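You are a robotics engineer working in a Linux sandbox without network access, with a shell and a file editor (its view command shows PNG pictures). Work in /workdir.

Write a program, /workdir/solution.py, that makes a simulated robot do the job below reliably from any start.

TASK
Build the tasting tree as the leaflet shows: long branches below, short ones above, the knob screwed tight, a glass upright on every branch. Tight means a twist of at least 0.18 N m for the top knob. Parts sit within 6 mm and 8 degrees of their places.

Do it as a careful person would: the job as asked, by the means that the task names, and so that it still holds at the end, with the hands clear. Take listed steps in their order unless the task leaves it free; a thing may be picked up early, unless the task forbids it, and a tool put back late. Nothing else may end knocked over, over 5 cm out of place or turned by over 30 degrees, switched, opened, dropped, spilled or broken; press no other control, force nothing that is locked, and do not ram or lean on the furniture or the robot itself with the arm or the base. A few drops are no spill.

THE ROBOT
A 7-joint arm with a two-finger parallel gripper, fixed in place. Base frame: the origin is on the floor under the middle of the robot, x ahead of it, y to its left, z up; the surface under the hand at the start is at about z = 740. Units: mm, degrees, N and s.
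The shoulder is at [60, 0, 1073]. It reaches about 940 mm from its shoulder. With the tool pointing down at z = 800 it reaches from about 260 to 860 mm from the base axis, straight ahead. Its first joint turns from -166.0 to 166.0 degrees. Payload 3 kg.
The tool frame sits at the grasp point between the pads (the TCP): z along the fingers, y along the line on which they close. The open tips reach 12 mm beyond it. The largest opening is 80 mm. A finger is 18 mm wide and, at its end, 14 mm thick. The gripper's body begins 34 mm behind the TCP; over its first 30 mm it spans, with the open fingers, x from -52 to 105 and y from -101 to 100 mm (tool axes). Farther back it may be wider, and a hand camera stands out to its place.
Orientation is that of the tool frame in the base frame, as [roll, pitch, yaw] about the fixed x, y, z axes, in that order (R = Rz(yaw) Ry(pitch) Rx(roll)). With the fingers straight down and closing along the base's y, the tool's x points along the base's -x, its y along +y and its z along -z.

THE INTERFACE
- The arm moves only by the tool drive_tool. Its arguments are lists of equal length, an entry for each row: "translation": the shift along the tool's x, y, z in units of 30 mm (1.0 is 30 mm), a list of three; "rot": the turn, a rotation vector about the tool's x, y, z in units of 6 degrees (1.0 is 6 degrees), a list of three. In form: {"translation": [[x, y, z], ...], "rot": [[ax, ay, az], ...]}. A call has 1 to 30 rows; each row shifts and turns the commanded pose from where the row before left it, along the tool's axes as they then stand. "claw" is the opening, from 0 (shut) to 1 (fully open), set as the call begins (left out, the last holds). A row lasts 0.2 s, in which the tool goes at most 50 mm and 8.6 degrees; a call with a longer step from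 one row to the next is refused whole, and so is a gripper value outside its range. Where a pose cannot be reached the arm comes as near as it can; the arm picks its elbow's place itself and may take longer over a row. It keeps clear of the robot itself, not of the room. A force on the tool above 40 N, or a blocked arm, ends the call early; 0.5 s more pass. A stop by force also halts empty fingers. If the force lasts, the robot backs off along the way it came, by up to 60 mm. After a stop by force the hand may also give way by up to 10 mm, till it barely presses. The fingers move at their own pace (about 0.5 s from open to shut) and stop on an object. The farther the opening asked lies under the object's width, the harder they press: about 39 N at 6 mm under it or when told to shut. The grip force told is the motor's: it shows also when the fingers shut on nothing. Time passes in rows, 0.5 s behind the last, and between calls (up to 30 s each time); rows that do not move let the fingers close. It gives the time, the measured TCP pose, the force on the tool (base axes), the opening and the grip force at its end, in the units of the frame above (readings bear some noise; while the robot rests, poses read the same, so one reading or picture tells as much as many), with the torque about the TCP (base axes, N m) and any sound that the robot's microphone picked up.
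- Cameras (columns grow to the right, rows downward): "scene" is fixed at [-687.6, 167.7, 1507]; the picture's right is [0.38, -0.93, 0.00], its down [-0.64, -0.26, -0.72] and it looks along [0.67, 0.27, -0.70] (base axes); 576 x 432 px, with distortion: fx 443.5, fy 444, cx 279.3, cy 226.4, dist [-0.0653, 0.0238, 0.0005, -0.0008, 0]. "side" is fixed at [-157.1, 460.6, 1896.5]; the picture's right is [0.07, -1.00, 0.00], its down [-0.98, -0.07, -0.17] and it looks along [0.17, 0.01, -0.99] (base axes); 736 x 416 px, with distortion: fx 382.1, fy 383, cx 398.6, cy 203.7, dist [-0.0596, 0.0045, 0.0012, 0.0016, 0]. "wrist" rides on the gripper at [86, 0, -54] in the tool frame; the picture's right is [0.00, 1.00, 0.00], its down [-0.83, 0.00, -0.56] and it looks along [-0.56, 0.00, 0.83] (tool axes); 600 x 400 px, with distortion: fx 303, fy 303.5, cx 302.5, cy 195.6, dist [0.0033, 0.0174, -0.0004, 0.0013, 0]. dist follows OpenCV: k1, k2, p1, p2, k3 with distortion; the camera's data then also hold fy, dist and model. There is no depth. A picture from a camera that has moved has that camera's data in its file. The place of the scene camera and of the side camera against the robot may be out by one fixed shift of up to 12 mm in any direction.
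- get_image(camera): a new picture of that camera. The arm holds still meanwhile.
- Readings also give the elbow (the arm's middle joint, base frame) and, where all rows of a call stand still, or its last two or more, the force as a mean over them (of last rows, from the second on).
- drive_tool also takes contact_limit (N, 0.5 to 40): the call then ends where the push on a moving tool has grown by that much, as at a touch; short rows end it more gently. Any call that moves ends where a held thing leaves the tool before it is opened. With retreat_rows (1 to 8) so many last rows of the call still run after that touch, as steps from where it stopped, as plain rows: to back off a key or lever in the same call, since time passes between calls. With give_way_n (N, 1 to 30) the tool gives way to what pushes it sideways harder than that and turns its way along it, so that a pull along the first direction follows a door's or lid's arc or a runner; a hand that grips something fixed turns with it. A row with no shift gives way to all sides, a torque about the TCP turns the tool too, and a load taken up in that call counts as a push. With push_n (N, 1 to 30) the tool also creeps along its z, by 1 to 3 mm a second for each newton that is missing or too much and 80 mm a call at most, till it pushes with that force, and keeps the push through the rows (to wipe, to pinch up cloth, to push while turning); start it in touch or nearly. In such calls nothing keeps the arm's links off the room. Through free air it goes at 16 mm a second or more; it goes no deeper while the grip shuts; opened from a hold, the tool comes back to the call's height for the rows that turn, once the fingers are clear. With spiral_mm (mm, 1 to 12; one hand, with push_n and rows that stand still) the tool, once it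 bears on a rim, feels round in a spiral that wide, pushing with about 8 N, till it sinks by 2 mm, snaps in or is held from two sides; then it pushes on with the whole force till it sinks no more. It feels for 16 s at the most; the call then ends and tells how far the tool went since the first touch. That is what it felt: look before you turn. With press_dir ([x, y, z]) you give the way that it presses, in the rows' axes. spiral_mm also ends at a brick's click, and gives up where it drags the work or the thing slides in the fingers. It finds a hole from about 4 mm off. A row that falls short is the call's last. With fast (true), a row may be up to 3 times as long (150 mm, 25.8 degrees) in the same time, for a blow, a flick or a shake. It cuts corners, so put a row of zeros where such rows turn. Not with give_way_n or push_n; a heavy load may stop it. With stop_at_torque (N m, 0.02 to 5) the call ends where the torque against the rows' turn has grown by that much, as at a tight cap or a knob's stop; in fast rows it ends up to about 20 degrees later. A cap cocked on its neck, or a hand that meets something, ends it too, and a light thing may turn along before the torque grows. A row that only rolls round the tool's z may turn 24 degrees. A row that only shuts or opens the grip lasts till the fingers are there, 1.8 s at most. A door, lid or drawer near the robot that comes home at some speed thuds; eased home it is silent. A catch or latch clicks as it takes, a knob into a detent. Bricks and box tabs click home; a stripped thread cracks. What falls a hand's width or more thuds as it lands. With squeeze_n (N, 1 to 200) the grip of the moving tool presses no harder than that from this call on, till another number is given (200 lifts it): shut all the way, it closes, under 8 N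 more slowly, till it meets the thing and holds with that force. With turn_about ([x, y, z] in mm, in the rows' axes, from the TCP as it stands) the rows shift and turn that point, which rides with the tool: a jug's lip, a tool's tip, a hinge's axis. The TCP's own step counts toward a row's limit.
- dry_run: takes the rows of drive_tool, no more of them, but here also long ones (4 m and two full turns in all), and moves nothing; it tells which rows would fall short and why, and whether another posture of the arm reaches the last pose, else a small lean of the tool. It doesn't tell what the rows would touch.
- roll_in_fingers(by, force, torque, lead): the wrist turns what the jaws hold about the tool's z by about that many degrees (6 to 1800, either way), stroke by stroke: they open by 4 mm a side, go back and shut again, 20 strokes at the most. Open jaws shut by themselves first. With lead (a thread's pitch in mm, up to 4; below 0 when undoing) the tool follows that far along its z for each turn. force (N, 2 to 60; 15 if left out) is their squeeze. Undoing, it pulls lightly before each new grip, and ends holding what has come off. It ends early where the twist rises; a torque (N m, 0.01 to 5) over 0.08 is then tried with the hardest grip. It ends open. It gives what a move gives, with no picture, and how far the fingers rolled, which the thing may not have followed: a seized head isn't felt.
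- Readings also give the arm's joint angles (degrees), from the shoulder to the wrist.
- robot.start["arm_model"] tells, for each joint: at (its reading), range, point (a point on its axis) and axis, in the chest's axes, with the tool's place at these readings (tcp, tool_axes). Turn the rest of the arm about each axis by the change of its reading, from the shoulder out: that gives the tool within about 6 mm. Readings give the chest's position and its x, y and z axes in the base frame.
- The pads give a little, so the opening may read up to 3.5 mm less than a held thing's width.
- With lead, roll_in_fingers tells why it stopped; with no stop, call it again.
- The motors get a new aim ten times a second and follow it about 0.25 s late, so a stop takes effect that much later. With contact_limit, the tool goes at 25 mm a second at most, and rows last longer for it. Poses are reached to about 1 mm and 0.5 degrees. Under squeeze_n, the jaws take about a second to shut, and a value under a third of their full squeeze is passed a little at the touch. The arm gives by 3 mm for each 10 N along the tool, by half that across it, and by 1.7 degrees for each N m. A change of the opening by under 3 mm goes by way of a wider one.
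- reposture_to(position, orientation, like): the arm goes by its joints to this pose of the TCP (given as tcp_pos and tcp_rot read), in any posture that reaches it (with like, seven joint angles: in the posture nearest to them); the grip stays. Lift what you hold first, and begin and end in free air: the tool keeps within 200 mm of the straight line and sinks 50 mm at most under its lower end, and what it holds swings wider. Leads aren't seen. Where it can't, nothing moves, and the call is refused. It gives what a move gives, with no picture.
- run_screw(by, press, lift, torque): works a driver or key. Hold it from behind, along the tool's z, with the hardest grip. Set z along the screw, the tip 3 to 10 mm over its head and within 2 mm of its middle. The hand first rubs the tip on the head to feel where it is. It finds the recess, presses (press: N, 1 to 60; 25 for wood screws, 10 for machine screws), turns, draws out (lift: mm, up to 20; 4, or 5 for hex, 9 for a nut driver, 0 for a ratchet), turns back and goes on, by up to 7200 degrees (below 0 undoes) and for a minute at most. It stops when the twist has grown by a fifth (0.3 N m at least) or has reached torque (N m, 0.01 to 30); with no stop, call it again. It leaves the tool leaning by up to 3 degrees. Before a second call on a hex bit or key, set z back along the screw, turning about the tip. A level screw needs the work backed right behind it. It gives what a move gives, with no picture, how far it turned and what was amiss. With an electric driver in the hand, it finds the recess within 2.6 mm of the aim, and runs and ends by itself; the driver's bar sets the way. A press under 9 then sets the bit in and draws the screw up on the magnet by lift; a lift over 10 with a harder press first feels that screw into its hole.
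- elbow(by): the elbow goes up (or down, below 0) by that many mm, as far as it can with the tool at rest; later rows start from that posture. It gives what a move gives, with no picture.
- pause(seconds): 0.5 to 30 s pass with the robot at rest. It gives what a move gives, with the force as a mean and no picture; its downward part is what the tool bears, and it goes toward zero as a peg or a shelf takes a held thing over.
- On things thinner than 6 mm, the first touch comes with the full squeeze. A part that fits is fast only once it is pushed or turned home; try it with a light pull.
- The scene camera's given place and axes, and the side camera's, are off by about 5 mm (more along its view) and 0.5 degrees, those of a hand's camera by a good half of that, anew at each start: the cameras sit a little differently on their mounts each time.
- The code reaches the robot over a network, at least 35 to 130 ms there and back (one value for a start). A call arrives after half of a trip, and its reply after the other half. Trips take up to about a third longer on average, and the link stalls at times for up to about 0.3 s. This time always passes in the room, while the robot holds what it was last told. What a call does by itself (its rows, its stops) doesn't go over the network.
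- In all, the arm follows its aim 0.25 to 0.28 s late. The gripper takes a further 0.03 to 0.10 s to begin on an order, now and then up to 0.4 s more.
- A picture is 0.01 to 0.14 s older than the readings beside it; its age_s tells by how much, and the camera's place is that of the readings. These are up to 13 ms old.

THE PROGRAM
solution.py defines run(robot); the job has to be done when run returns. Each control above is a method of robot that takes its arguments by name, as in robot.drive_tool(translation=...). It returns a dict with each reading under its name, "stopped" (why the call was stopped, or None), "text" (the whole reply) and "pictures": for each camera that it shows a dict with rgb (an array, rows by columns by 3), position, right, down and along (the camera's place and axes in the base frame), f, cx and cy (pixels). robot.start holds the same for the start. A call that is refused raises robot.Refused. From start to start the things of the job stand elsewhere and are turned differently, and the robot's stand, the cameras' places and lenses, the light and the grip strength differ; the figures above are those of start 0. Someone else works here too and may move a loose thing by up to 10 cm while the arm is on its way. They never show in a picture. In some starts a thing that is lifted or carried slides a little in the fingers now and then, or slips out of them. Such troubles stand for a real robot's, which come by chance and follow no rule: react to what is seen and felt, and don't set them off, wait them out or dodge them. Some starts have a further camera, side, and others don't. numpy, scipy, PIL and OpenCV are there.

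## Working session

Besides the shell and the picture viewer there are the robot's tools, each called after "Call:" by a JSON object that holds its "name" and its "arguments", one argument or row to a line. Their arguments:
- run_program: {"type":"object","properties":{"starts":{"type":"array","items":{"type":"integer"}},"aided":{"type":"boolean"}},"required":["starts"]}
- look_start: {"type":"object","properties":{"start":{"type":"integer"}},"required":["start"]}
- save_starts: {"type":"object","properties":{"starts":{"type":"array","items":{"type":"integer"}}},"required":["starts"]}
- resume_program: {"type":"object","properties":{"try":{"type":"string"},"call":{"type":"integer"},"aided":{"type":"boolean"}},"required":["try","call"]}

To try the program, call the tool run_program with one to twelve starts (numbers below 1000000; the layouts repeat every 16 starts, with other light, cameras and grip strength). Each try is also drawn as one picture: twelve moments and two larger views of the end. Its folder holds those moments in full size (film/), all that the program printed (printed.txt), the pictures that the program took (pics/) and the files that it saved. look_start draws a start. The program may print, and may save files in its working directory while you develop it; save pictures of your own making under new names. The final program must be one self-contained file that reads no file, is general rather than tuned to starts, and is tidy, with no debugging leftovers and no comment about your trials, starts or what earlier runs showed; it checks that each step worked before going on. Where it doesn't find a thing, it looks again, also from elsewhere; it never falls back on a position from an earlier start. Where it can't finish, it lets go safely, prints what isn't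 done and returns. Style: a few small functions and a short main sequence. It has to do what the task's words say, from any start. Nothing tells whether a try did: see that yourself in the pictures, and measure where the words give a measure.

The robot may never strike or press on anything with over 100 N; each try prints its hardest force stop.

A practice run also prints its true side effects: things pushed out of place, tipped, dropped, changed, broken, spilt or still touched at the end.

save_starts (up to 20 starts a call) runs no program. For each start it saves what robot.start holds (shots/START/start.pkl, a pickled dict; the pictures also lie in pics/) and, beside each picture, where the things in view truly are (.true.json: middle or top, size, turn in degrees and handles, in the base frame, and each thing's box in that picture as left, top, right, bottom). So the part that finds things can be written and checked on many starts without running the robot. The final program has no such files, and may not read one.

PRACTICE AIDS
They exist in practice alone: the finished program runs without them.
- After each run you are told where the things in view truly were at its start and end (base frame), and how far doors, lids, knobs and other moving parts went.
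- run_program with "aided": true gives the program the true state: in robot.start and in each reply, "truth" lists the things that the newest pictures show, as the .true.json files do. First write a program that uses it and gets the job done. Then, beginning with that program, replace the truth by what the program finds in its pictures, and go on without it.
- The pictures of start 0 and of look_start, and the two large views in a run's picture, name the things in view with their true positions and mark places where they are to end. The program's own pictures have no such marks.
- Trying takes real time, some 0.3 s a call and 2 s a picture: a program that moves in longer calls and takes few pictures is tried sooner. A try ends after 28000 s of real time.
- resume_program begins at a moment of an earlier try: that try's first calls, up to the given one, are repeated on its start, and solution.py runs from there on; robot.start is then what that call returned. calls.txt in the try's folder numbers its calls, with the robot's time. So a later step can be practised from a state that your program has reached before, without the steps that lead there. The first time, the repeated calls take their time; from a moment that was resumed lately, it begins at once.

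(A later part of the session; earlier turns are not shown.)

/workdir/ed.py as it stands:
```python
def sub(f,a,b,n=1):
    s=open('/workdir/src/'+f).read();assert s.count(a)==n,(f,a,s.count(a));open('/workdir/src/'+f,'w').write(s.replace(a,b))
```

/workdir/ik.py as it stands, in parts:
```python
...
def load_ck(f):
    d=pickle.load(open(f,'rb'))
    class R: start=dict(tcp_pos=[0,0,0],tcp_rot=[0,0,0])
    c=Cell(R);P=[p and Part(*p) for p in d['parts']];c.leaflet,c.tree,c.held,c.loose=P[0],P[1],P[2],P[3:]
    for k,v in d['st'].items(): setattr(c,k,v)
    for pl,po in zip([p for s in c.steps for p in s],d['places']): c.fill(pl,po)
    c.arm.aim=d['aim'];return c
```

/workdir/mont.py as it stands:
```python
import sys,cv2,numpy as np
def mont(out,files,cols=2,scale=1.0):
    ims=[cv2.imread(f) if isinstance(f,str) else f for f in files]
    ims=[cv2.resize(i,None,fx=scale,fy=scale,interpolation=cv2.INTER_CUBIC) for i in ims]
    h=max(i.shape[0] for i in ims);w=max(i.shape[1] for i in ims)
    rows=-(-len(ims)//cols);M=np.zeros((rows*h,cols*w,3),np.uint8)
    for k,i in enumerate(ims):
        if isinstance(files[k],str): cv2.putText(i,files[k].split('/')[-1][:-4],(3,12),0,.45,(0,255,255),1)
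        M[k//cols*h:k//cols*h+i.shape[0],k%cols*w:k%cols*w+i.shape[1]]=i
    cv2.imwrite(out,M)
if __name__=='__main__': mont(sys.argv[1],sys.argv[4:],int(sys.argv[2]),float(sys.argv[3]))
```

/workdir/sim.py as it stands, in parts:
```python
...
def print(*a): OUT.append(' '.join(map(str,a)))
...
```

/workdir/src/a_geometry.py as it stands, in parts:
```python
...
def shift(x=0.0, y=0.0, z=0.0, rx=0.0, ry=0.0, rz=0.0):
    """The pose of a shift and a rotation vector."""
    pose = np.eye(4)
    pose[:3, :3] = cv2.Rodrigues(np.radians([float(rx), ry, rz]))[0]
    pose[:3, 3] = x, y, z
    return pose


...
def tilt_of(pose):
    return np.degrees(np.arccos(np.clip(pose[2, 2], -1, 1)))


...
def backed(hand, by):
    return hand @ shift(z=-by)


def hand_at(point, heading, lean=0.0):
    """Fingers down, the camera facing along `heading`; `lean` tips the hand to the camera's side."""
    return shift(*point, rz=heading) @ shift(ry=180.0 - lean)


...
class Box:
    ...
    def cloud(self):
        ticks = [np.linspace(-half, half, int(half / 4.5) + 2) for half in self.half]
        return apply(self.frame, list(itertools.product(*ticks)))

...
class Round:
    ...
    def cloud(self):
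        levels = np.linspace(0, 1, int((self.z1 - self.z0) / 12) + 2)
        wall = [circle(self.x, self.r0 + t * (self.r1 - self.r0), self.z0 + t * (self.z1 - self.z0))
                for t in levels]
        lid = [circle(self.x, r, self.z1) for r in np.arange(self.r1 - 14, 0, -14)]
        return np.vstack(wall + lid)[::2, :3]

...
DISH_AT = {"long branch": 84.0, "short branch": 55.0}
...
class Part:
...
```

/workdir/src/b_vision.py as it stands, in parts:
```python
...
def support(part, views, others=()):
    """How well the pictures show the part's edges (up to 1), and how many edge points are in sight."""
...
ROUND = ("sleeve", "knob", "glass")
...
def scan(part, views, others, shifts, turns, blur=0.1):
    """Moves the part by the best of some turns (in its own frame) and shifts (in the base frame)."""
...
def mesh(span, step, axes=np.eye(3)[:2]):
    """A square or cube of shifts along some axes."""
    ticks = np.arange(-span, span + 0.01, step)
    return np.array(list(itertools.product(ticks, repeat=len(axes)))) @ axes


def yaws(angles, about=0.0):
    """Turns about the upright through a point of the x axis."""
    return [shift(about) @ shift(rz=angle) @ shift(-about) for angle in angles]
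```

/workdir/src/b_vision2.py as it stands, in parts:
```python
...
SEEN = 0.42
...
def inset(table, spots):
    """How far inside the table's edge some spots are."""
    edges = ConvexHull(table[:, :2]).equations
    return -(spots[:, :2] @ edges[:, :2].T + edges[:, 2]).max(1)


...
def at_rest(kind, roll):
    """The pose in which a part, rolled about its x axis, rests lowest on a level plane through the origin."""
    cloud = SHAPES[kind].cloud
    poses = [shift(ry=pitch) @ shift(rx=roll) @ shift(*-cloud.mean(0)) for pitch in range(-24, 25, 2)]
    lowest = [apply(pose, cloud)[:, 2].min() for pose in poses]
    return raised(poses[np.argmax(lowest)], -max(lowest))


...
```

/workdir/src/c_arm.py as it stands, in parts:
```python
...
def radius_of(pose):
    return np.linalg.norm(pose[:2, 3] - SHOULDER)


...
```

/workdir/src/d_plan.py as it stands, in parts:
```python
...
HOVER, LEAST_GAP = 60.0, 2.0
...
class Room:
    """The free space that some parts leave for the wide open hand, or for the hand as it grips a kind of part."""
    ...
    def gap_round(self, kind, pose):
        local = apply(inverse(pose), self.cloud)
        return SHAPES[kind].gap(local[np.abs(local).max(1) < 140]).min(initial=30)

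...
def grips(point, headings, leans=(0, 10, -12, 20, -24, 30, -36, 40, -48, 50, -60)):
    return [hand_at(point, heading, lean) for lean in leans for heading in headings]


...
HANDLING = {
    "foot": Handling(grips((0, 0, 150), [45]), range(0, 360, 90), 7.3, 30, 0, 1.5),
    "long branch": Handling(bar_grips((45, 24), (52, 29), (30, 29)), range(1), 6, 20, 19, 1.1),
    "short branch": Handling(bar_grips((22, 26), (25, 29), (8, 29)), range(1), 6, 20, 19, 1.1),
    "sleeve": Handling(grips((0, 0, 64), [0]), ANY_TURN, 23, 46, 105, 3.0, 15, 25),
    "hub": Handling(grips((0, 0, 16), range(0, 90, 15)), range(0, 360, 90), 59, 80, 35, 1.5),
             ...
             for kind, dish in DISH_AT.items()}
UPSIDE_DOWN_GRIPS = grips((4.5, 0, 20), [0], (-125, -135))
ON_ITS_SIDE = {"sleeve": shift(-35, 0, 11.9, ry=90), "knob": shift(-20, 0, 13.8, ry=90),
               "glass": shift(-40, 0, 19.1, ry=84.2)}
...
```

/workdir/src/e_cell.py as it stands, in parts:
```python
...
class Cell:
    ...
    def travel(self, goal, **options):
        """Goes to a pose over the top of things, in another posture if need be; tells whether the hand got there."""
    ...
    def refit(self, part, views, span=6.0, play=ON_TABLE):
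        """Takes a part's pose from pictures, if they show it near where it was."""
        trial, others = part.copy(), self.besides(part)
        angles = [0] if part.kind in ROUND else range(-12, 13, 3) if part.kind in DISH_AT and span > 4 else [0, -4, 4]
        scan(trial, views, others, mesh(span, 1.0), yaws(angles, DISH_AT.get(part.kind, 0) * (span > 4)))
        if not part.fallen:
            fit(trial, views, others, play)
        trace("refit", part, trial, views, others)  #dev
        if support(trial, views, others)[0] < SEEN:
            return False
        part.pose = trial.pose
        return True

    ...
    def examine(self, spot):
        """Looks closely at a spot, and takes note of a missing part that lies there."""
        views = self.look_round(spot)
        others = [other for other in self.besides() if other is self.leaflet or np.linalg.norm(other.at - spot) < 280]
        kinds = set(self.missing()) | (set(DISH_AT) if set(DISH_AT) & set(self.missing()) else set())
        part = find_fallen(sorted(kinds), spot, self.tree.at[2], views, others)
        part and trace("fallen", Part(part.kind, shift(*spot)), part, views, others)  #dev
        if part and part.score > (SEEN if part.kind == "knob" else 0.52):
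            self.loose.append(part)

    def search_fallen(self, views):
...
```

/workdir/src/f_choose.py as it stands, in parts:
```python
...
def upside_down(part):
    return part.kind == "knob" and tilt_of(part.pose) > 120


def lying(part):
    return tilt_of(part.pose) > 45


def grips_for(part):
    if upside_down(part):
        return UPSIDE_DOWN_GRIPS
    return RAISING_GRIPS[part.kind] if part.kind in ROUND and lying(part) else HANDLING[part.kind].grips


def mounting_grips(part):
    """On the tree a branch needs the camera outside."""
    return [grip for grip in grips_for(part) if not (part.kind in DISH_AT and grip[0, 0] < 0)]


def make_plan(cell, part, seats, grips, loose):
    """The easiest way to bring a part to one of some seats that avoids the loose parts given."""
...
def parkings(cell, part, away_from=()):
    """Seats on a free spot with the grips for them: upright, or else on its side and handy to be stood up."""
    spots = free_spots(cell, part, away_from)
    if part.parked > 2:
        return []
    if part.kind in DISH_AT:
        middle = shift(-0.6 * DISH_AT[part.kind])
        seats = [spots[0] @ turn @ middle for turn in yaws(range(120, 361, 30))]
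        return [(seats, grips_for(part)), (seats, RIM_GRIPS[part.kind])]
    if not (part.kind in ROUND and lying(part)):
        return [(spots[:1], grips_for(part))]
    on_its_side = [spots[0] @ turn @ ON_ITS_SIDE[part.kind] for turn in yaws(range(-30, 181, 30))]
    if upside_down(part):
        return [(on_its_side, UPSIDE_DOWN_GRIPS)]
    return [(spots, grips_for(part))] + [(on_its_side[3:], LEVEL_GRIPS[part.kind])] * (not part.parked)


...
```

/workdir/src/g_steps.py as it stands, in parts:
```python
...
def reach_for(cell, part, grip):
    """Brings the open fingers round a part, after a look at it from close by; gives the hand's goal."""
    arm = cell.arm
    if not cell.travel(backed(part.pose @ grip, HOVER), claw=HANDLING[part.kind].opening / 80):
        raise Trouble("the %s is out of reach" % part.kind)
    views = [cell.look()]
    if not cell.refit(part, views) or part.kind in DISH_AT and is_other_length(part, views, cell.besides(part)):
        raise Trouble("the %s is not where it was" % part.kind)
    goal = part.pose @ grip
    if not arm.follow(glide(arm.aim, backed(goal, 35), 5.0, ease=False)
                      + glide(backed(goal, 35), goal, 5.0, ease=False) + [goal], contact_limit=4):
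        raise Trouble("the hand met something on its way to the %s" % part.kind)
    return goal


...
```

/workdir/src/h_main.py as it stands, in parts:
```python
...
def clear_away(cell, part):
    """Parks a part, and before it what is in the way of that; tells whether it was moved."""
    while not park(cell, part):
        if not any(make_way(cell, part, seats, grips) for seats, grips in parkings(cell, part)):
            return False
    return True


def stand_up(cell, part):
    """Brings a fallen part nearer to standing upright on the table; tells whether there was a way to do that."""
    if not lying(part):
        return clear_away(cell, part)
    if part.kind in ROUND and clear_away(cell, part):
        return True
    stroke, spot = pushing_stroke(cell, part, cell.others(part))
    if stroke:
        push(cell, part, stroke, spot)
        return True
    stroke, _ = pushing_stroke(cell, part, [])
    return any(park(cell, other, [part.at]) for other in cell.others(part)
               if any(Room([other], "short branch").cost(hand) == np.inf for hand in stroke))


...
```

```bash
cd /workdir; cat src/b_vision.py src/b_vision2.py
```

```text
# ---------------------------------------------------------------- pictures

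def sample(image, pixels):
    """An image's values at an array of pixels."""
    count = pixels.size // 2
    flat = np.resize(pixels.astype(np.float32), (count // 256 + 1, 256, 2))
    values = cv2.remap(image, flat, None, cv2.INTER_LINEAR, borderMode=cv2.BORDER_REPLICATE)
    return values.reshape(flat.size // 2, -1)[:count].reshape(pixels.shape[:-1] + image.shape[2:])


def grain_of(image, blur):
    """The direction of the edges as a vector of twice their angle, of length up to one."""
    gx, gy = (cv2.Sobel(image, -1, *d, scale=1 / 8) for d in ((1, 0), (0, 1)))
    tensor = np.dstack([(gx * gx - gy * gy).sum(2), 2 * (gx * gy).sum(2), (gx * gx + gy * gy).sum(2)])
    tensor = cv2.GaussianBlur(tensor, (0, 0), 0.7)
    return cv2.GaussianBlur(tensor[..., :2] / (tensor[..., 2:] + 0.005), (0, 0), blur)


def doubled(normals):
    return np.stack([normals[..., 0] ** 2 - normals[..., 1] ** 2, 2 * normals[..., 0] * normals[..., 1]], -1)


def colours_of(rgb):
    """Masks of the table's green, of brass or its glare, of the knob's red, of the leaflet's white, and of grey."""
    smooth = cv2.blur(rgb, (3, 3))
    logs = np.log(smooth + 8)
    red, yellow = logs[..., 0] - logs[..., 1], logs[..., 1] - logs[..., 2]
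    red -= np.percentile(red, 4)
    green = red < 0.13
    level, cast = np.median(smooth[..., 1][green]), np.median(yellow[green])
    masks = {"green": green & (yellow < cast + 0.3), "red": red > 0.85}
    masks["grey"] = ~masks["green"] & ~masks["red"] & (yellow <= cast + 0.3)
    masks["brass"] = ((yellow > cast + 0.3) | (smooth.max(2) > 210)) & ~masks["red"]
    masks["white"] = (smooth.min(2) > 1.3 * level) & ~green & (yellow < cast + 0.2)
    return {name: mask.astype(np.float32) for name, mask in masks.items()}


class View:
    """A picture, with what is needed to compare it with shapes."""

    def __init__(self, picture, hand=None, opening=0.0):
        self.lens, self.hand, self.stated = picture, hand, np.eye(4)
        self.stated[:3] = np.column_stack([picture[key] for key in ("right", "down", "along", "position")])
        self.camera = self.stated
        self.fingers = Shape(fingers(opening))
        rgb = picture["rgb"].astype(np.float32)
        logs = np.log(rgb + 8)
        self.tones = np.dstack([0.25 * np.sqrt(rgb + 4).mean(2), 2 * (logs[..., 0] - logs[..., 1]),
                                1.5 * (logs[..., 1] - logs[..., 2])])
        self.grain = grain_of(self.tones, 0.7)
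        self.colours = colours_of(rgb)

    def project(self, points, camera=None):
        local = apply(inverse(self.camera if camera is None else camera), points)
        x, y = (local[..., i] / np.maximum(local[..., 2], 1) for i in (0, 1))
        k1, k2, p1, p2, _ = self.lens["dist"]
        r2 = np.minimum(x * x + y * y, 3)
        scale = 1 + k1 * r2 + k2 * r2 * r2 + 2 * (p1 * y + p2 * x)
        return np.stack([(x * scale + p2 * r2) * self.lens["f"] + self.lens["cx"],
                         (y * scale + p1 * r2) * self.lens["fy"] + self.lens["cy"]], -1)

    def sees(self, points, others=()):
        """Which points are in the picture and hidden neither by the fingers nor by other parts."""
        eye, pixels = self.camera[:3, 3], self.project(points)
        seen = ((pixels > 4) & (pixels < np.array(self.tones.shape[1::-1]) - 5)).all(1)
        screens = [(other.shape, other.pose, 0.8) for other in others]
        screens += [] if self.hand is None else [(self.fingers, self.hand, 1.5)]
        for shape, pose, slack in screens:
            if seen.any():
                into = inverse(pose)
                seen[seen] = ~shape.hides(apply(into, points[seen]), apply(into, eye), slack)
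        return seen

    def outline(self, part, others=()):
        """The part's edge points in sight (in its own frame), their pixels and the edges' normals."""
        edges = part.shape.outline(apply(inverse(part.pose), self.camera[:3, 3]))
        edges = edges[self.sees(apply(part.pose, edges[:, :3]), [o for o in others if o is not part])]
        pixels = self.project(apply(part.pose, edges[:, :3]))
        along = self.project(apply(part.pose, edges[:, :3] + edges[:, 3:])) - pixels
        length = np.linalg.norm(along, axis=1)
        keep = length > 0.25
        return edges[keep, :3], pixels[keep], (along[:, ::-1] * [-1, 1])[keep] / length[keep, None]

    def match(self, part, reach, others=()):
        """Edge points of the part, with the nearest edge in the picture across each, and its normal."""
        points, pixels, normals = self.outline(part, others)
        if len(points) == 0:
            return points, pixels, normals
        steps = np.arange(-reach - 1, reach + 1.01, 0.5)
        across = pixels[:, None] + steps[:, None] * normals[:, None]
        profile = sum(sample(self.tones, across + side * (normals[:, None, ::-1] * [-1, 1]))
                      for side in (-1, 0, 1)) / 3
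        slope, steps = np.linalg.norm(profile[:, 3:] - profile[:, :-3], axis=2), steps[1:-2] + 0.25
        before, here, after = slope[:, :-2], slope[:, 1:-1], slope[:, 2:]
        merit = np.minimum(here, 0.5) * (here >= np.maximum(before, after)) * np.exp(-(steps[1:-1] / reach) ** 2)
        offset = steps[1:-1] + 0.25 * (before - after) / np.minimum(before - 2 * here + after, -1e-6)
        offset, found = offset[np.arange(len(points)), merit.argmax(1)], merit.max(1) > 0.08
        return points[found], (pixels + offset[:, None] * normals)[found], normals[found]


def support(part, views, others=()):
    """How well the pictures show the part's edges (up to 1), and how many edge points are in sight."""
    scores = [np.zeros(0)]
    for view in views:
        _, pixels, normals = view.outline(part, others)
        if len(pixels):
            scores.append((sample(view.grain, pixels) * doubled(normals)).sum(1))
    scores = np.concatenate(scores)
    return scores.sum() / (len(scores) + 10), len(scores)


def settle(residuals, play, gone, softness):
    """A robust least-squares step for unknowns that may vary by about `play` each and have `gone` so far."""
    errors = residuals(np.zeros(len(play)))
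    slopes = np.column_stack([(residuals(0.01 * unit) - errors) / 0.01 if free else 0 * errors
                              for unit, free in zip(np.eye(len(play)), play)]) * play
    step = np.zeros(len(play))
    for _ in range(8):
        weighted = slopes.T / (1 + ((errors + slopes @ step) / softness) ** 2)
        step = -np.linalg.solve(weighted @ slopes + np.eye(len(play)), weighted @ errors + gone / (play + 1e-9))
    return step * play


ON_TABLE = (10, 10, 0, 0, 0, 10)
ROUND = ("sleeve", "knob", "glass")


def fit(part, views, others=(), play=ON_TABLE, reaches=(4, 3, 2, 1.5), mount_play=(0,) * 6):
    """Moves the part (and, given play, the camera on its mount) till its edges lie on the pictures'."""
    play = np.array(play + mount_play, float)
    play[5] *= part.kind not in ROUND
    gone = np.zeros(12)
    for reach in reaches:
        matches = [view.match(part, reach, others) for view in views]

        def residuals(x):
            pose, nudge = part.pose @ shift(*x[:6]), shift(*x[6:])
            return np.concatenate([((view.project(apply(pose, points), view.camera @ nudge) - pixels) * normals).sum(1)
                                   for view, (points, pixels, normals) in zip(views, matches)])

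        step = settle(residuals, play, gone, reach / 4)
        gone += step
        part.pose = part.pose @ shift(*step[:6])
        for view in views:
            view.camera = view.camera @ shift(*step[6:])


def scan(part, views, others, shifts, turns, blur=0.1):
    """Moves the part by the best of some turns (in its own frame) and shifts (in the base frame)."""
    trials, scores = [part.copy(turn) for turn in turns], []
    grains = [cv2.GaussianBlur(view.grain, (0, 0), blur) for view in views]
    for trial in trials:
        total, count = np.zeros(len(shifts)), 10
        for view, grain in zip(views, grains):
            points, _, normals = view.outline(trial, [other for other in others if other is not part])
            keep = slice(None, None, len(points) // (300 if blur < 1 else 50) + 1)
            if len(points):
                seen = sample(grain, view.project(apply(trial.pose, points[keep]) + shifts[:, None]))
                total, count = total + (seen * doubled(normals[keep])).sum((1, 2)), count + len(points[keep])
        scores.append(total / count)
    turn, place = np.unravel_index(np.argmax(scores), np.shape(scores))
    part.pose = shift(*shifts[place]) @ trials[turn].pose


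def mesh(span, step, axes=np.eye(3)[:2]):
    """A square or cube of shifts along some axes."""
    ticks = np.arange(-span, span + 0.01, step)
    return np.array(list(itertools.product(ticks, repeat=len(axes)))) @ axes


def yaws(angles, about=0.0):
    """Turns about the upright through a point of the x axis."""
    return [shift(about) @ shift(rz=angle) @ shift(-about) for angle in angles]
# ---------------------------------------------------------------- finding parts

def rays_to_level(view, mask, z):
    """Where the pixels of a mask's largest patch lie on a level plane."""
    count, labels, stats, _ = cv2.connectedComponentsWithStats(cv2.erode(mask, np.ones((3, 3))).astype(np.uint8))
    if count < 2:
        return np.empty((0, 2))
    pixels = np.argwhere((labels == 1 + stats[1:, 4].argmax())[::3, ::3])[:, ::-1] * 3.0
    lens = view.lens
    matrix = np.array([[lens["f"], 0, lens["cx"]], [0, lens["fy"], lens["cy"]], [0, 0, 1.0]])
    flat = cv2.undistortPoints(pixels[:, None].copy(), matrix, np.array(lens["dist"], float))[:, 0]
    rays, eye = np.c_[flat, np.ones(len(flat))] @ view.camera[:3, :3].T, view.camera[:3, 3]
    rays = rays[rays[:, 2] < -0.2]
    return (eye + rays * (z - eye[2]) / rays[:, 2:])[:, :2]


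def table_top(views, step):
    """A grid over as much of the table within reach as the views have shown."""
    green = np.vstack([rays_to_level(view, view.colours["green"], TABLE_Z) for view in views])
    grid = np.mgrid[-1000:1000:step, -1000:1000:step].reshape(2, -1).T
    grid = grid[np.hypot(*grid.T) < 1000] + SHOULDER
    grid = grid[Delaunay(green[ConvexHull(green).vertices]).find_simplex(grid) >= 0]
    return np.c_[grid, np.full(len(grid), TABLE_Z)]


def tint(views, points, colour, others=()):
    """The share of the views that show a colour at each point, and the number that see the point."""
    seen = np.array([view.sees(points, others) for view in views])
    shown = np.array([sample(view.colours[colour], view.project(points)) for view in views])
    return (seen * shown).sum(0) / (seen.sum(0) + 0.01), seen.sum(0)


def find_leaflet(views):
    """The pose in which the card covers most white and has least white beside it."""
    card = SHAPES["leaflet"].solids[0]
    inside = [(x, y, 0) for x in np.linspace(-0.93, 0.6, 6) for y in np.linspace(-0.95, 0.95, 8)]
    beside = [point for t in np.linspace(-1, 1, 8) for point in ((-1.1, t, 0), (t, -1.07, 0), (t, 1.07, 0))]
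    points = apply(card.frame, card.half * np.array(inside + beside))
    signs = np.r_[np.ones(len(inside)), -np.ones(len(beside))]
    grid = table_top(views, 25.0)
    white, seen = tint(views, grid + [0, 0, 60], "white")
    middle = np.median(grid[np.argsort(-white * np.minimum(seen, 3))[:80]], axis=0)
    pose = shift(*middle, rz=bearing(middle[:2] - SHOULDER))
    for step, ticks in ((40.0, range(-4, 5)), (16.0, range(-3, 4)), (6.0, range(-2, 3))):
        poses = [pose @ shift(step * i, step * j, rz=step * k / 5) for i, j, k in itertools.product(ticks, repeat=3)]
        white, seen = tint(views, np.vstack([apply(pose, points) for pose in poses]), "white")
        pose = poses[(((white - 0.4) * np.sqrt(seen)).reshape(len(poses), -1) @ signs).argmax()]
    leaflet = Part("leaflet", pose)
    fit(leaflet, views, reaches=(10, 8, 6, 4, 3))
    return leaflet


SEEN = 0.42
RINGS = {"foot": (14.2, 74.8, "grey"), "hub": (24, 29.6, "brass"), "branch": (12.3, 24.7, "brass"),
         "glass": (68.2, 26.1, "grey"), "sleeve": (70, 11.9, "grey"), "knob": (30, 13.8, "red")}


def ring_places(family, views, grid, others, most):
    """The places on the table over which the family's top rim shows best, in its colour."""
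    z, radius, colour = RINGS[family]
    if family == "foot":
        grid = grid[tint(views, grid + [0, 0, z], "green", others)[0] < 0.3]
    else:
        grid = grid[tint(views, grid + [0, 0, z], colour, others)[0] > 0.45]
    a = np.linspace(0, 2 * np.pi, 20, endpoint=False)
    ring, total, count = np.c_[radius * np.cos(a), radius * np.sin(a), z + 0 * a], np.zeros(len(grid)), 0.5
    for view in views:
        seen = view.sees(grid + [0, 0, z], others)
        if seen.any():
            pixels = view.project(grid[seen, None] + ring)
            along = np.roll(pixels, 1, 1) - np.roll(pixels, -1, 1)
            along /= np.linalg.norm(along, axis=2, keepdims=True) + 1e-9
            total[seen] -= (sample(view.grain, pixels) * doubled(along)).sum(2).mean(1)
        count = count + seen
    score, places = total / count, []
    while len(places) < most and len(grid) and score.max() > 0.15:
        places.append(grid[score.argmax()])
        score[np.linalg.norm(grid - places[-1], axis=1) < 22] = 0
    return places


def guesses_at(family, place, views, others):
    """The parts of a family that may stand at a place, fitted to the pictures."""
    guesses = [Part(family, shift(*place))] if family != "branch" else []
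    if family == "branch":
        angles = np.arange(0, 360, 3.0)
        bar = np.array([(-r, side, 29) for side in (0, -11, 11) for r in range(30, 58, 4)])
        points = np.vstack([apply(shift(*place, rz=angle), bar) for angle in angles])
        brass = tint(views, points, "brass", others)[0].reshape(len(angles), 3, -1).mean(2) @ [1, -0.2, -0.2]
        yaw = angles[(brass + np.roll(brass, 1) + np.roll(brass, -1)).argmax()]
        guesses = [Part(kind, shift(*place, rz=yaw) @ shift(-dish)) for kind, dish in DISH_AT.items()]
    for guess in guesses:
        if guess.kind in DISH_AT:
            scan(guess, views, others, mesh(1.5, 1.5), yaws(range(-16, 17, 2), DISH_AT[guess.kind]))
        elif family == "hub":
            scan(guess, views, others, mesh(1.5, 1.5), yaws(range(0, 90, 6)))
        fit(guess, views, others, reaches=(2, 1.5, 1.5) if guess.kind in DISH_AT else (4, 3, 2, 1.5))
    return guesses


def merits_of(guesses, views, others):
    """Scores some guesses, and tells how much of the pictures' edges each explains."""
    merits = []
    for guess in guesses:
        guess.score, count = support(guess, views, others)
        merits.append(max((guess.score - 0.3) * count, 1))
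    return np.array(merits)


def best_seen(guesses, views, others):
    return guesses[merits_of(guesses, views, others).argmax()]


def is_other_length(part, views, others):
    """Whether the pictures show a branch to be of the other kind."""
    twins = [Part(kind, part.pose @ shift(DISH_AT[part.kind] - dish)) for kind, dish in DISH_AT.items()]
    merits = dict(zip(DISH_AT, merits_of(twins, views, others)))
    print("  kinds", part.kind, merits.values())  #dev
    return merits[part.kind] < 0.9 * max(merits.values())


def overlap(a, b):
    """Whether two parts would pierce each other, or be largely the same thing."""
    gaps = b.shape.gap(apply(inverse(b.pose), a.cloud))
    return gaps.min() < -1 or np.percentile(gaps, 25) < 1


def find_foot(known, views, grid, others):
    """The foot with what is known to be on it, wherever it stands, or None."""
    guesses = [Part("foot", shift(*place, rz=bearing(known.pose[:3, 0])), known.shape)
               for place in ring_places("foot", views, grid, others, 3)]
    for guess in guesses:
        scan(guess, views, others, mesh(1.5, 1.5), yaws(range(-45, 45, 3)))
        fit(guess, views, others)
        guess.score = support(guess, views, others)[0]
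    return max((guess for guess in guesses if guess.score > SEEN), key=lambda guess: guess.score, default=None)


def find_parts(wanted, views, grid, others):
    """Up to the wanted numbers of parts that stand on the grid besides the others, the surest first."""
    found, parts = [], []
    for family in sorted({kind.split()[-1] for kind in wanted}):
        for place in ring_places(family, views, grid, others, 14 if family in ("branch", "glass") else 3):
            guesses = guesses_at(family, place, views, others)
            merits = merits_of(guesses, views, others)
            found += zip(merits / merits.mean(), guesses)
    for _, part in sorted(found, key=lambda pair: -pair[0] - pair[1].score / 5):
        if (part.score > SEEN and sum(other.kind == part.kind for other in parts) < wanted[part.kind]
                and not any(overlap(part, other) for other in parts + others)):
            parts.append(part)
    return parts


def clumps(points, most):
    """The middles of the largest clumps of some points."""
    spots = []
    while len(spots) < most and len(points) > 8:
        densest = points[KDTree(points).query_ball_point(points, 20, return_length=True).argmax()]
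        spots.append(points[np.linalg.norm(points - densest, axis=1) < 45].mean(0))
        points = points[np.linalg.norm(points - densest, axis=1) > 70]
    return spots


def red_spots(views, points, others):
    """Where the knob's colour shows from several sides, other than on the leaflet."""
    red, seen = tint(views, points, "red", others)
    points = points[(red > 0.55) & (seen > 2)]
    for leaflet in (other for other in others if other.kind == "leaflet"):
        points = points[leaflet.shape.gap(apply(inverse(leaflet.pose), points)) > 12]
    return clumps(points, 1)


def inset(table, spots):
    """How far inside the table's edge some spots are."""
    edges = ConvexHull(table[:, :2]).equations
    return -(spots[:, :2] @ edges[:, :2].T + edges[:, 2]).max(1)


def strange_spots(views, points, table, others):
    """Where something that is not a known part hides the table."""
    points = points[tint(views, points, "green")[0] < 0.3]
    green, count = np.zeros(len(points)), 0
    for view in views:
        eye = view.camera[:3, 3]
        behind = eye + (points - eye) * (TABLE_Z - eye[2]) / (points[:, 2:] - eye[2])
        free = view.sees(behind, others) & (inset(table, behind) > 0)
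        green, count = green + free * sample(view.colours["green"], view.project(points)), count + free
    return clumps(points[(count > 2) & (green < 0.15 * count)], 3)


def at_rest(kind, roll):
    """The pose in which a part, rolled about its x axis, rests lowest on a level plane through the origin."""
    cloud = SHAPES[kind].cloud
    poses = [shift(ry=pitch) @ shift(rx=roll) @ shift(*-cloud.mean(0)) for pitch in range(-24, 25, 2)]
    lowest = [apply(pose, cloud)[:, 2].min() for pose in poses]
    return raised(poses[np.argmax(lowest)], -max(lowest))


def resting_poses(kind, spot):
    """The poses in which a part may lie on a spot of the table, and the shifts to try on each."""
    rests = [at_rest(kind, roll) for roll in range(0, 360 if kind in DISH_AT else 181, 12)]
    return [shift(*spot, rz=heading) @ rest for rest in rests for heading in range(0, 360, 12)], mesh(28, 4)


def leaning_poses(kind, spot):
    """The poses in which a part may lean on other things, and the shifts to try on each."""
    tilts = [shift(rz=heading) @ shift(ry=tilt) @ shift(rz=-heading)
             for tilt in np.arange(0, 181 if kind == "knob" else 100 if kind in ROUND else 40, 11.25)
             for heading in np.linspace(0, 360, 1 + int(32 * np.sin(np.radians(tilt))), endpoint=False)]
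    turns = [yaw @ shift(*-SHAPES[kind].cloud.mean(0)) for yaw in yaws(range(0, 360, 12) if kind in DISH_AT else [0])]
    return [shift(*spot) @ tilt @ turn for tilt in tilts for turn in turns], mesh(20, 4, np.eye(3))


def knob_guess(poses, shifts, views, others):
    """The knob in the pose in which its head covers most red and its stem most brass."""
    stem, head = SHAPES["knob"].solids
    scores = np.zeros((len(poses), len(shifts)))
    for score, pose in zip(scores, poses):
        for solid, cover, colour in ((stem, head, "brass"), (head, stem, "red")):
            points, screens = apply(pose, solid.cloud()[::3]), others + [Part("knob", pose, Shape([cover]))]
            shown = np.hstack([sample(view.colours[colour], view.project(
                points[view.sees(points, screens)] + shifts[:, None])) for view in views])
            score += shown.sum(1) / (shown.shape[1] + 2)
    turn, place = np.unravel_index(scores.argmax(), scores.shape)
    return Part("knob", shift(*shifts[place]) @ poses[turn])


def fallen_guesses(kind, poses, shifts, views, others):
    """A few parts near the best of some poses, fitted freely to close pictures."""
    if kind == "knob":
        guesses = [knob_guess(poses, shifts, views, others)]
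    else:
        guesses = [Part(kind, np.eye(4)) for _ in range(7)]
        for first, guess in enumerate(guesses):
            scan(guess, views, [], shifts, poses[first::7], blur=2.5)
    for guess in guesses:
        fit(guess, views, others, (10,) * 6, reaches=(10, 8, 6, 4, 3))
        if kind == "hub":
            scan(guess, views, others, mesh(0, 1), yaws(range(0, 90, 3)))
        fit(guess, views, others, (3,) * 6)
    return guesses


def find_fallen(kinds, spot, level, views, others):
    """The part near a spot that close pictures show best, however it lies on a table at the level given, or None."""
    guesses = []
    for trials, place in ((resting_poses, np.r_[spot[:2], level]), (leaning_poses, spot)):
        guesses += [guess for kind in kinds for guess in fallen_guesses(kind, *trials(kind, place), views, others)
                    if guess.cloud[:, 2].min() > level - 4]
        if guesses and best_seen(guesses, views, others).score > 0.55:
            break
    if not guesses:
        return None
    part = best_seen(guesses, views, others)
    part.fallen = tilt_of(part.pose) > 4 or part.at[2] > level + 3
    if not part.fallen:
        part.pose = shift(*part.at[:2], level, rz=bearing(part.pose[:3, 0]))
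    elif part.kind in ROUND:
        part.pose = shift(*part.at, rz=bearing(part.pose[:3, 2])) @ shift(ry=tilt_of(part.pose))
    return part
```

```bash
cd /workdir; cat x_side.py; cat devtail.py; cat x_inj.py; cat shots.sh; cat t16.py | head -60
```

```text
import random
def state(cell): print('STATE',[(p.kind,round(tilt_of(p.pose))) for p in cell.loose if p.fallen],dict(cell.missing()),'real',round(time.time()-T0))
def lay(cell,kind,used):
    arm=cell.arm
    for part in [p for p in cell.loose if p.kind==kind and not p.fallen]:
        d=DISH_AT[kind];spots=free_spots(cell,part,())
        seats=[spot@t@shift(-d,0,36,rx=s) for spot in spots for t in yaws(range(0,360,15)) for s in (90,-90)];random.shuffle(seats)
        gr=[hand_at((d+23.3,0,18.5),h,28) for h in (90,-90)]
        plan=make_plan(cell,part,seats,gr,cell.others(part))
        if plan: break
    else: print('no part');return
    goal=reach_for(cell,part,plan.grip);arm.shut();tell(cell,'pinch',goal);cell.loose.remove(part)
    cell.held,cell.grip,cell.origin=part,plan.grip.copy(),goal
    arm.move(raised(arm.aim,60),5.0)
    end=seats[plan.index]@plan.grip
    cell.travel(raised(end,70));arm.move(raised(end,8),5.0,contact_limit=4);arm.move(raised(end,-4),1.5,contact_limit=2);tell(cell,'laid',end)
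    arm.rest(6,claw=.4);cell.held=None;back_off(arm)
    cell.examine(apply(seats[plan.index],[d-15,0,8])*[1,1,0]+[0,0,755])
def run(robot):
    robot=devlog.Rec(robot);cell=Cell(robot);random.seed(robot.start['pictures']['wrist']['f'])
    try: cell.survey()
    except Trouble: cell.survey()
    for kind in ['short branch','long branch']*2:
        if time.time()-T0>700: break
        print('LAY',kind)
        try:
            lay(cell,kind,[]);state(cell);save(cell);stand_all_up(cell);state(cell)
        except (Trouble,robot.Refused) as t:
            print('Setback',t);clear_hand(cell);cell.unwind()
"dev helpers, exec'd after the sources"
import sys,pickle,os,time
sys.path.insert(0,'/workdir')
import devlog
np.set_printoptions(precision=2,suppress=True,linewidth=170)
CELL=[None]
T0=time.time()
def save(cell,name=None):
    name=name or 'p%d_%d'%(len(cell.places(True)),cell.robot.n);P=[p for p in [cell.leaflet,cell.tree,cell.held]+cell.loose]
    pickle.dump(dict(st={k:getattr(cell,k) for k in('drift','mount','table','grip','origin')},parts=[p and (p.kind,p.pose) for p in P],places=[p.pose for s in cell.steps for p in s],aim=cell.arm.aim),open(name+'.ck','wb'))
    print('CK',name,'call',cell.robot.n,'t',cell.arm.reply['clock'],'real',round(time.time()-T0))
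def trace(tag,part,trial,views,others):
    sc=support(trial,views,others);print(f'  {tag} {part.kind} #{SHOT[0]}',six(inverse(part.pose)@trial.pose),f'{sc[0]:.2f}/{sc[1]}');shot(views[-1],[trial],others)
def six(p): return np.r_[p[:3,3],turn_of(p)]
def tell(cell,tag,ref=None):
    r=cell.arm.reply;a=cell.arm
    print(tag,'t',r['clock'],'F',a.force,'w',r['gripper_width'],'g',r['gripper_force'],'' if ref is None else np.r_[(a.pose-ref)[:3,3],turn_of(inverse(ref)@a.pose)],(r['stopped'] or '')[11:50],{k[:150]:v for k,v in r.items() if k not in KNOWN and not k.startswith('stopped in')} or '')
KNOWN={'clock','tcp_pos','tcp_rot','wrist_force','torque','gripper_width','gripper_force','joint angles','elbow','stopped','text','pictures','truth','mean force','chest position','chest axes','stops so far',"joints allow a turn about the tool's z of"}
SHOT=[0]
def shot(view,parts,others=None):
    im=(255*(view.lens['rgb'][:,:,::-1]/255.)**.7).astype(np.uint8).copy()
    for p in parts:
        for u in view.outline(p,parts if others is None else others)[1]: cv2.circle(im,tuple(np.round(u*16).astype(int).tolist()),8,(255,0,255),-1,cv2.LINE_AA,4)
    cv2.imwrite('shot%03d.jpg'%SHOT[0],im);SHOT[0]+=1
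import random
_look_at_tree,_run=look_at_tree,run
TODO=[]
def look_at_tree(cell,hand):
    n=len(cell.places(True))
    if n not in TODO or time.time()-T0>2700: return _look_at_tree(cell,hand)
    TODO.remove(n);arm=cell.arm;room=Room([cell.leaflet])
    sides=[within_reach(at_height(hand,cell.level())@shift(y=side)) for side in (-125,125)]
    goal=min(sides,key=lambda side:room.cost(side)+distance(side,arm.aim)/100)
    way=cell.way_to(goal,wrist_turn(goal));k=random.randrange(min(4,len(way)-1),len(way))
    arm.follow(way[:k+1])
    if not arm.reply['stopped']:
        t=arm.aim@shift(ry=random.uniform(-18,18))
        if cell.clears([t],cell.besides(cell.held)): arm.follow([t])
        print('DROP',cell.held.kind,arm.pose[:3,3],'from tree',round(np.linalg.norm((arm.pose[:3,3]-cell.tree.at)[:2])),'real',round(time.time()-T0))
        arm.rest(4,claw=min(1,HANDLING[cell.held.kind].opening/80+.1));cell.held=None
    raise Trouble('injected')
def run(robot):
    random.seed(robot.start['pictures']['wrist']['f'])
    TODO[:]=random.sample(range(11,19),3)+random.sample([0,1,2,3,7,8,9,10],1)+random.sample([4,5,6],1)
    print('TODO',TODO);_run(robot)
#!/bin/bash
d=${D:-$(ls -d /workdir/runs/* | tail -1)}; cd /workdir; rm -f v/a.png; python mont.py v/a.png ${C:-3} ${S:-0.75} $(for n in "$@"; do printf "$d/shot%03d.jpg " $n; done)
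exec(open('lib.py').read());exec(open('ik.py').read())
import time,sys,glob
rng=np.random.default_rng(0)
def feasible(c,part):
    return any(make_plan(c,part,seats,gr,[]) for seats,gr in parkings(c,part))
def sample_part(c,kind,mode,r):
    for _ in range(200):
        base=shift(*c.tree.at,rz=rng.uniform(0,360))@shift(r,rz=rng.uniform(0,360))
        pose=base@(ON_ITS_SIDE[kind] if mode=='lying' else shift(-0.6*DISH_AT.get(kind,0)))
        if Room([c.tree,c.leaflet]).gap_round(kind,pose)>1 and inset(c.table,base[None,:3,3])[0]>20:
            p=Part(kind,pose);p.fallen=mode=='lying';return p
if __name__=='__main__':
  for n,kind,mode in ((17,'glass','lying'),(9,'short branch','up'),(2,'long branch','up'),(4,'sleeve','lying'),(6,'knob','lying')):
    out=[]
    for r in (100,130,160,190,230):
        ok=tot=0
        for d in ('041_start61','037_start54','037_start55'):
            c=load_ck(glob.glob(f'runs/{d}/p{n}_*.ck')[0]);c.unwind=lambda *a:None;c.can_pass=lambda g:True
            for _ in range(4):
                p=sample_part(c,kind,mode,r)
                if p: tot+=1;ok+=feasible(c,p)
        out.append(f'{r}:{ok}/{tot}')
    print(n,kind,mode,*out,flush=True)
```

```bash
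cd /workdir; cp -r src src_old9; python - <<'P'
from ed import sub
sub('d_plan.py','''UPSIDE_DOWN_GRIPS = grips((4.5, 0, 20), [0], (-125, -135))
''','''PEG_GRIPS = [hand_at((0, 5 * side, 6), heading * side, lean) for side in (1, -1)
             for heading, lean in ((90, 92), (-90, -110), (-90, -130), (90, 118), (-90, -146))]
UPSIDE_DOWN_GRIPS = {"knob": grips((4.5, 0, 20), [0], (-125, -135)), **dict.fromkeys(DISH_AT, PEG_GRIPS)}
''')
sub('f_choose.py','''    return part.kind == "knob" and tilt_of(part.pose) > 120
''','''    return part.kind in UPSIDE_DOWN_GRIPS and tilt_of(part.pose) > 120
''')
sub('f_choose.py','''        return UPSIDE_DOWN_GRIPS
''','''        return UPSIDE_DOWN_GRIPS[part.kind]
''')
sub('f_choose.py','''def mounting_grips(part):''','''def opening_for(part):
    """Beside the peg of a short branch there is little room for a finger."""
    return 12.5 if part.kind == "short branch" and upside_down(part) else HANDLING[part.kind].opening


def mounting_grips(part):''')
sub('f_choose.py','''    if part.kind in DISH_AT:
        middle = shift(-0.6 * DISH_AT[part.kind])
        seats = [spots[0] @ turn @ middle for turn in yaws(range(120, 361, 30))]
''','''    middle = shift(-0.6 * DISH_AT.get(part.kind, 0))
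    if part.kind in DISH_AT and upside_down(part):
        return [([spot @ turn @ middle @ shift(z=height, rx=side * roll) for spot in spots[:3] for side in (1, -1)
                  for turn in yaws(range(0, 360, 30))], PEG_GRIPS) for roll, height in ((60, 21.4), (88, 24.7))]
    if part.kind in DISH_AT:
        seats = [spots[0] @ turn @ middle for turn in yaws(range(120, 361, 30))]
''')
sub('f_choose.py','''        return [(on_its_side, UPSIDE_DOWN_GRIPS)]''','''        return [(on_its_side, grips_for(part))]''')
sub('g_steps.py','''    if not cell.travel(backed(part.pose @ grip, HOVER), claw=HANDLING[part.kind].opening / 80):''','''    if not cell.travel(backed(part.pose @ grip, HOVER), claw=opening_for(part) / 80):''')
sub('h_main.py','''    if not lying(part):
        return clear_away(cell, part)
''','''    if not lying(part) or part.kind in DISH_AT and upside_down(part):
        return clear_away(cell, part)
''')
sub('e_cell.py','''        angles = [0] if part.kind in ROUND else range(-12, 13, 3) if part.kind in DISH_AT and span > 4 else [0, -4, 4]
        scan(trial, views, others, mesh(span, 1.0), yaws(angles, DISH_AT.get(part.kind, 0) * (span > 4)))
''','''        turns = yaws(range(-12, 13, 3), DISH_AT[part.kind]) if part.kind in DISH_AT and span > 4 else yaws([0, -4, 4])
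        scan(trial, views, others, mesh(span, 1.0), yaws([0]) if part.kind in ROUND or part.fallen else turns)
''')
sub('e_cell.py','''        if part and part.score > (SEEN if part.kind == "knob" else 0.52):
            self.loose.append(part)
''','''        if part and is_new(part, views, others):
            self.loose.append(part)
''')
s=open('src/b_vision2.py').read().rstrip('\n')+'''


def is_new(part, views, others):
    """Whether enough of a fallen part is clearly seen, and it is not one of the others over again."""
    return (part.score > (SEEN if part.kind == "knob" else 0.52) and support(part, views, others)[1] > 110
            and all(np.linalg.norm(part.cloud.mean(0) - other.cloud.mean(0)) > 12 for other in others))
'''
open('src/b_vision2.py','w').write(s)
P
grep -h "fallen" runs/0[34]*/printed.txt | awk '{print $2,$3,$NF}' | sed 's/#[0-9]* //' | awk '{split($NF,a,"/"); if (a[1]>0.42) print $0}' | sort -t/ -k2 -n | head -20; cat lib.py ik.py; ls runs/04*/*.ck | head -5; ls -d runs/04*
```

```text
"solution.py", line fallen_guesses
"solution.py", line find_fallen
"solution.py", line search_fallen
+= [guess others)]
= find_fallen(sorted(kinds), others)
cell.missing(): cell.search_fallen(views) cell.search_fallen(views)
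short branch 0.63/66
long branch 0.69/96
sleeve 0.47/234
sleeve 0.47/237
sleeve 0.47/238
knob 0.83/261
knob 0.82/263
knob 0.83/264
knob 0.80/265
sleeve 0.72/297
sleeve 0.63/309
sleeve 0.70/310
sleeve 0.70/312
sleeve 0.69/314
"dev: loads the sources as one module"
import glob as _g
for _f in sorted(_g.glob('/workdir/src/[a-y]_*.py')): exec(compile(open(_f).read(),_f,'exec'))
np.set_printoptions(precision=2,suppress=True,linewidth=170)
import devlog,json,pickle
from mont import mont
def pose_of(r):
    p=shift(*r['tcp_pos']);p[:3,:3]=Rotation.from_euler('xyz',r['tcp_rot'],degrees=True).as_matrix();return p
def views_of(d,mount=np.eye(4),drift=(0,0,0),keep=lambda i,r:True):
    L=devlog.load(d);V=[];last=None
    for i,(n,k,r) in enumerate(L):
        if not isinstance(r,dict): continue
        if 'tcp_pos' in r: last=r
        if 'wrist' in (r.get('pictures') or {}) and keep(i,last):
            v=View(r['pictures']['wrist'],pose_of(last),last['gripper_width']);v.camera=shift(*drift)@v.stated@mount;v.call=i;v.truth=r.get('truth');V.append(v)
    return V,L
NAMES={'tree foot':'foot','trunk sleeve':'sleeve','upper hub':'hub','tasting glass':'glass'}
def truth_part(t):
    k=NAMES.get(t['name'],t['name']);c=t['centre'];p=shift(c[0],c[1],c[2]-t['size'][2]/2,rz=t['yaw'])
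    if 'branch' in k: p=p@shift(-(t['size'][0]/2-3.7))
    return Part(k,p)
def draw(view,parts,Z=1,others=None,crop=False,size=400):
    im=(255*(view.lens['rgb'][:,:,::-1]/255.)**.7).astype(np.uint8);uv=[view.outline(p,parts if others is None else others)[1] for p in parts];uv=np.vstack(uv+[np.zeros((0,2))])
    if crop and len(uv):
        lo,hi=uv.min(0),uv.max(0);Z=size/((hi-lo).max()+24);m=(lo+hi)/2;A=np.array([[Z,0,size/2-Z*m[0]],[0,Z,size/2-Z*m[1]]]);sz=(size,size)
    elif crop: return np.zeros((size,size,3),np.uint8)
    else: A=np.array([[Z,0,0],[0,Z,0.]]);sz=(int(im.shape[1]*Z),int(im.shape[0]*Z))
    im=cv2.warpAffine(im,A,sz,flags=cv2.INTER_CUBIC)
    for u in uv: cv2.circle(im,tuple(np.round((A@np.r_[u,1])*16).astype(int).tolist()),12 if Z>1.2 else 6,(255,0,255),-1,cv2.LINE_AA,4)
    return im
def survey_dir(s): return f'/workdir/runs/00{7 if s<8 else 8}_start{s}'
"offline IK from the arm model"
from scipy.optimize import least_squares
import pickle,devlog
AM=pickle.load(open('/workdir/runs/007_start0/log.pkl','rb'))[2]['arm_model']
def fk(q):
    T=np.eye(4)
    for a,at,p,ax in zip(q,AM['at'],AM['point'],AM['axis']):
        ax=np.array(ax)/np.linalg.norm(ax)
        T=T@shift(*p)@shift(0,0,0,*(ax*(a-at)))@shift(*-np.array(p))
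    H=np.eye(4);H[:3,:3]=np.array(AM['tool_axes']).T;H[:3,3]=AM['tcp']
    return shift(z=1073)@T@H
RG=np.array(AM['range'])
def ik(hand,q0=None,w3=0.02):
    q0=np.array([azimuth(hand),30,0,90,0,70,-wrist_turn(hand)] if q0 is None else q0,float);q0=np.clip(q0,RG[:,0]+1,RG[:,1]-1)
    def f(q):
        e=inverse(hand)@fk(q);return np.r_[e[:3,3],4*turn_of(e),w3*q[2]]
    s=least_squares(f,q0,bounds=(RG[:,0],RG[:,1]));return s.x,np.linalg.norm(s.fun[:6])
def load_ck(f):
    d=pickle.load(open(f,'rb'))
    class R: start=dict(tcp_pos=[0,0,0],tcp_rot=[0,0,0])
    c=Cell(R);P=[p and Part(*p) for p in d['parts']];c.leaflet,c.tree,c.held,c.loose=P[0],P[1],P[2],P[3:]
    for k,v in d['st'].items(): setattr(c,k,v)
    for pl,po in zip([p for s in c.steps for p in s],d['places']): c.fill(pl,po)
    c.arm.aim=d['aim'];return c
runs/040_start12/p0_26.ck
runs/040_start12/p0_48.ck
runs/040_start12/p0_86.ck
runs/040_start15/p0_37.ck
runs/040_start15/p0_60.ck
runs/040_start12
runs/040_start15
runs/040_start3
runs/040_start6
runs/041_start49
runs/041_start60
runs/041_start61
runs/041_start62
runs/042_start11
runs/042_start2
runs/042_start7
runs/042_start9
runs/043_start64
runs/043_start65
runs/043_start66
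runs/043_start68
runs/043_start74
runs/043_start76
runs/043_start78
runs/043_start79
```

```bash
cd /workdir; cat > t19.py <<'P'
exec(open('lib.py').read());exec(open('ik.py').read())
import glob,time
rng=np.random.default_rng(0)
for kind in DISH_AT:
  for roll in (139.6,-139.6,180):
    res=[];t=time.time()
    for d in ('043_start64','043_start65','043_start74'):
        c=load_ck(glob.glob(f'runs/{d}/p2_*.ck')[0]);c.unwind=lambda *a:None;c.can_pass=lambda g:True
        for r in (160,230,300,300):
            for _ in range(200):
                base=shift(*c.tree.at,rz=rng.uniform(0,360))@shift(r,rz=rng.uniform(0,360));pose=base@at_rest(kind,roll)
                if Room([c.tree,c.leaflet]).gap_round(kind,pose)>1 and inset(c.table,base[None,:3,3])[0]>20 and radius_of(base)<800: break
            p=Part(kind,pose);p.fallen=True;c.loose=[]
            out='-'
            for i,(seats,gr) in enumerate(parkings(c,p)):
                pl=make_plan(c,p,seats,gr,[])
                if pl: out='%d/g%d'%(i,[k for k,g in enumerate(gr) if g is pl.grip][0]);break
            res.append(out)
    print(kind,roll,round(tilt_of(pose)),*res,round(time.time()-t))
P
python t19.py
```

```text
long branch 139.6 140 0/g6 - 0/g6 0/g6 - 1/g7 0/g6 - - 0/g6 0/g6 0/g6 2
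long branch -139.6 140 0/g1 0/g1 - 0/g1 - 0/g1 - - - 0/g1 0/g1 0/g1 2
long branch 180 162 1/g3 1/g3 - - - - - 1/g3 1/g8 1/g3 - - 2
short branch 139.6 140 - 0/g6 - 0/g6 0/g6 1/g7 1/g7 - 1/g7 1/g7 0/g6 0/g6 2
short branch -139.6 140 0/g1 1/g2 0/g1 0/g1 1/g3 1/g3 0/g1 0/g1 - 0/g1 0/g1 - 3
short branch 180 160 - - - - - - - - - - - - 1
```

```bash
cd /workdir; python - <<'P'
from ed import sub
sub('d_plan.py','''hand_at((0, 5 * side, 6), heading * side, lean)''','''hand_at((0, -5 * side, 6), heading * side, lean)''')
P
python t19.py
```

```text
long branch 139.6 140 0/g6 - 0/g6 0/g6 - 1/g9 0/g6 - - 0/g6 0/g6 0/g6 2
long branch -139.6 140 0/g1 0/g1 - 0/g1 1/g4 0/g0 - - - 0/g1 0/g1 0/g1 2
long branch 180 162 1/g3 1/g3 1/g9 - - 1/g4 1/g4 1/g3 1/g8 1/g4 1/g9 1/g4 3
short branch 139.6 140 - 0/g6 - 0/g6 0/g6 1/g7 1/g8 0/g6 1/g8 1/g7 0/g6 0/g6 3
short branch -139.6 140 0/g1 1/g2 0/g1 0/g1 1/g3 1/g3 0/g1 0/g1 - 0/g1 0/g1 1/g4 3
short branch 180 160 - 1/g4 1/g4 1/g9 1/g4 1/g9 1/g9 1/g4 1/g9 - 1/g4 1/g9 2
```

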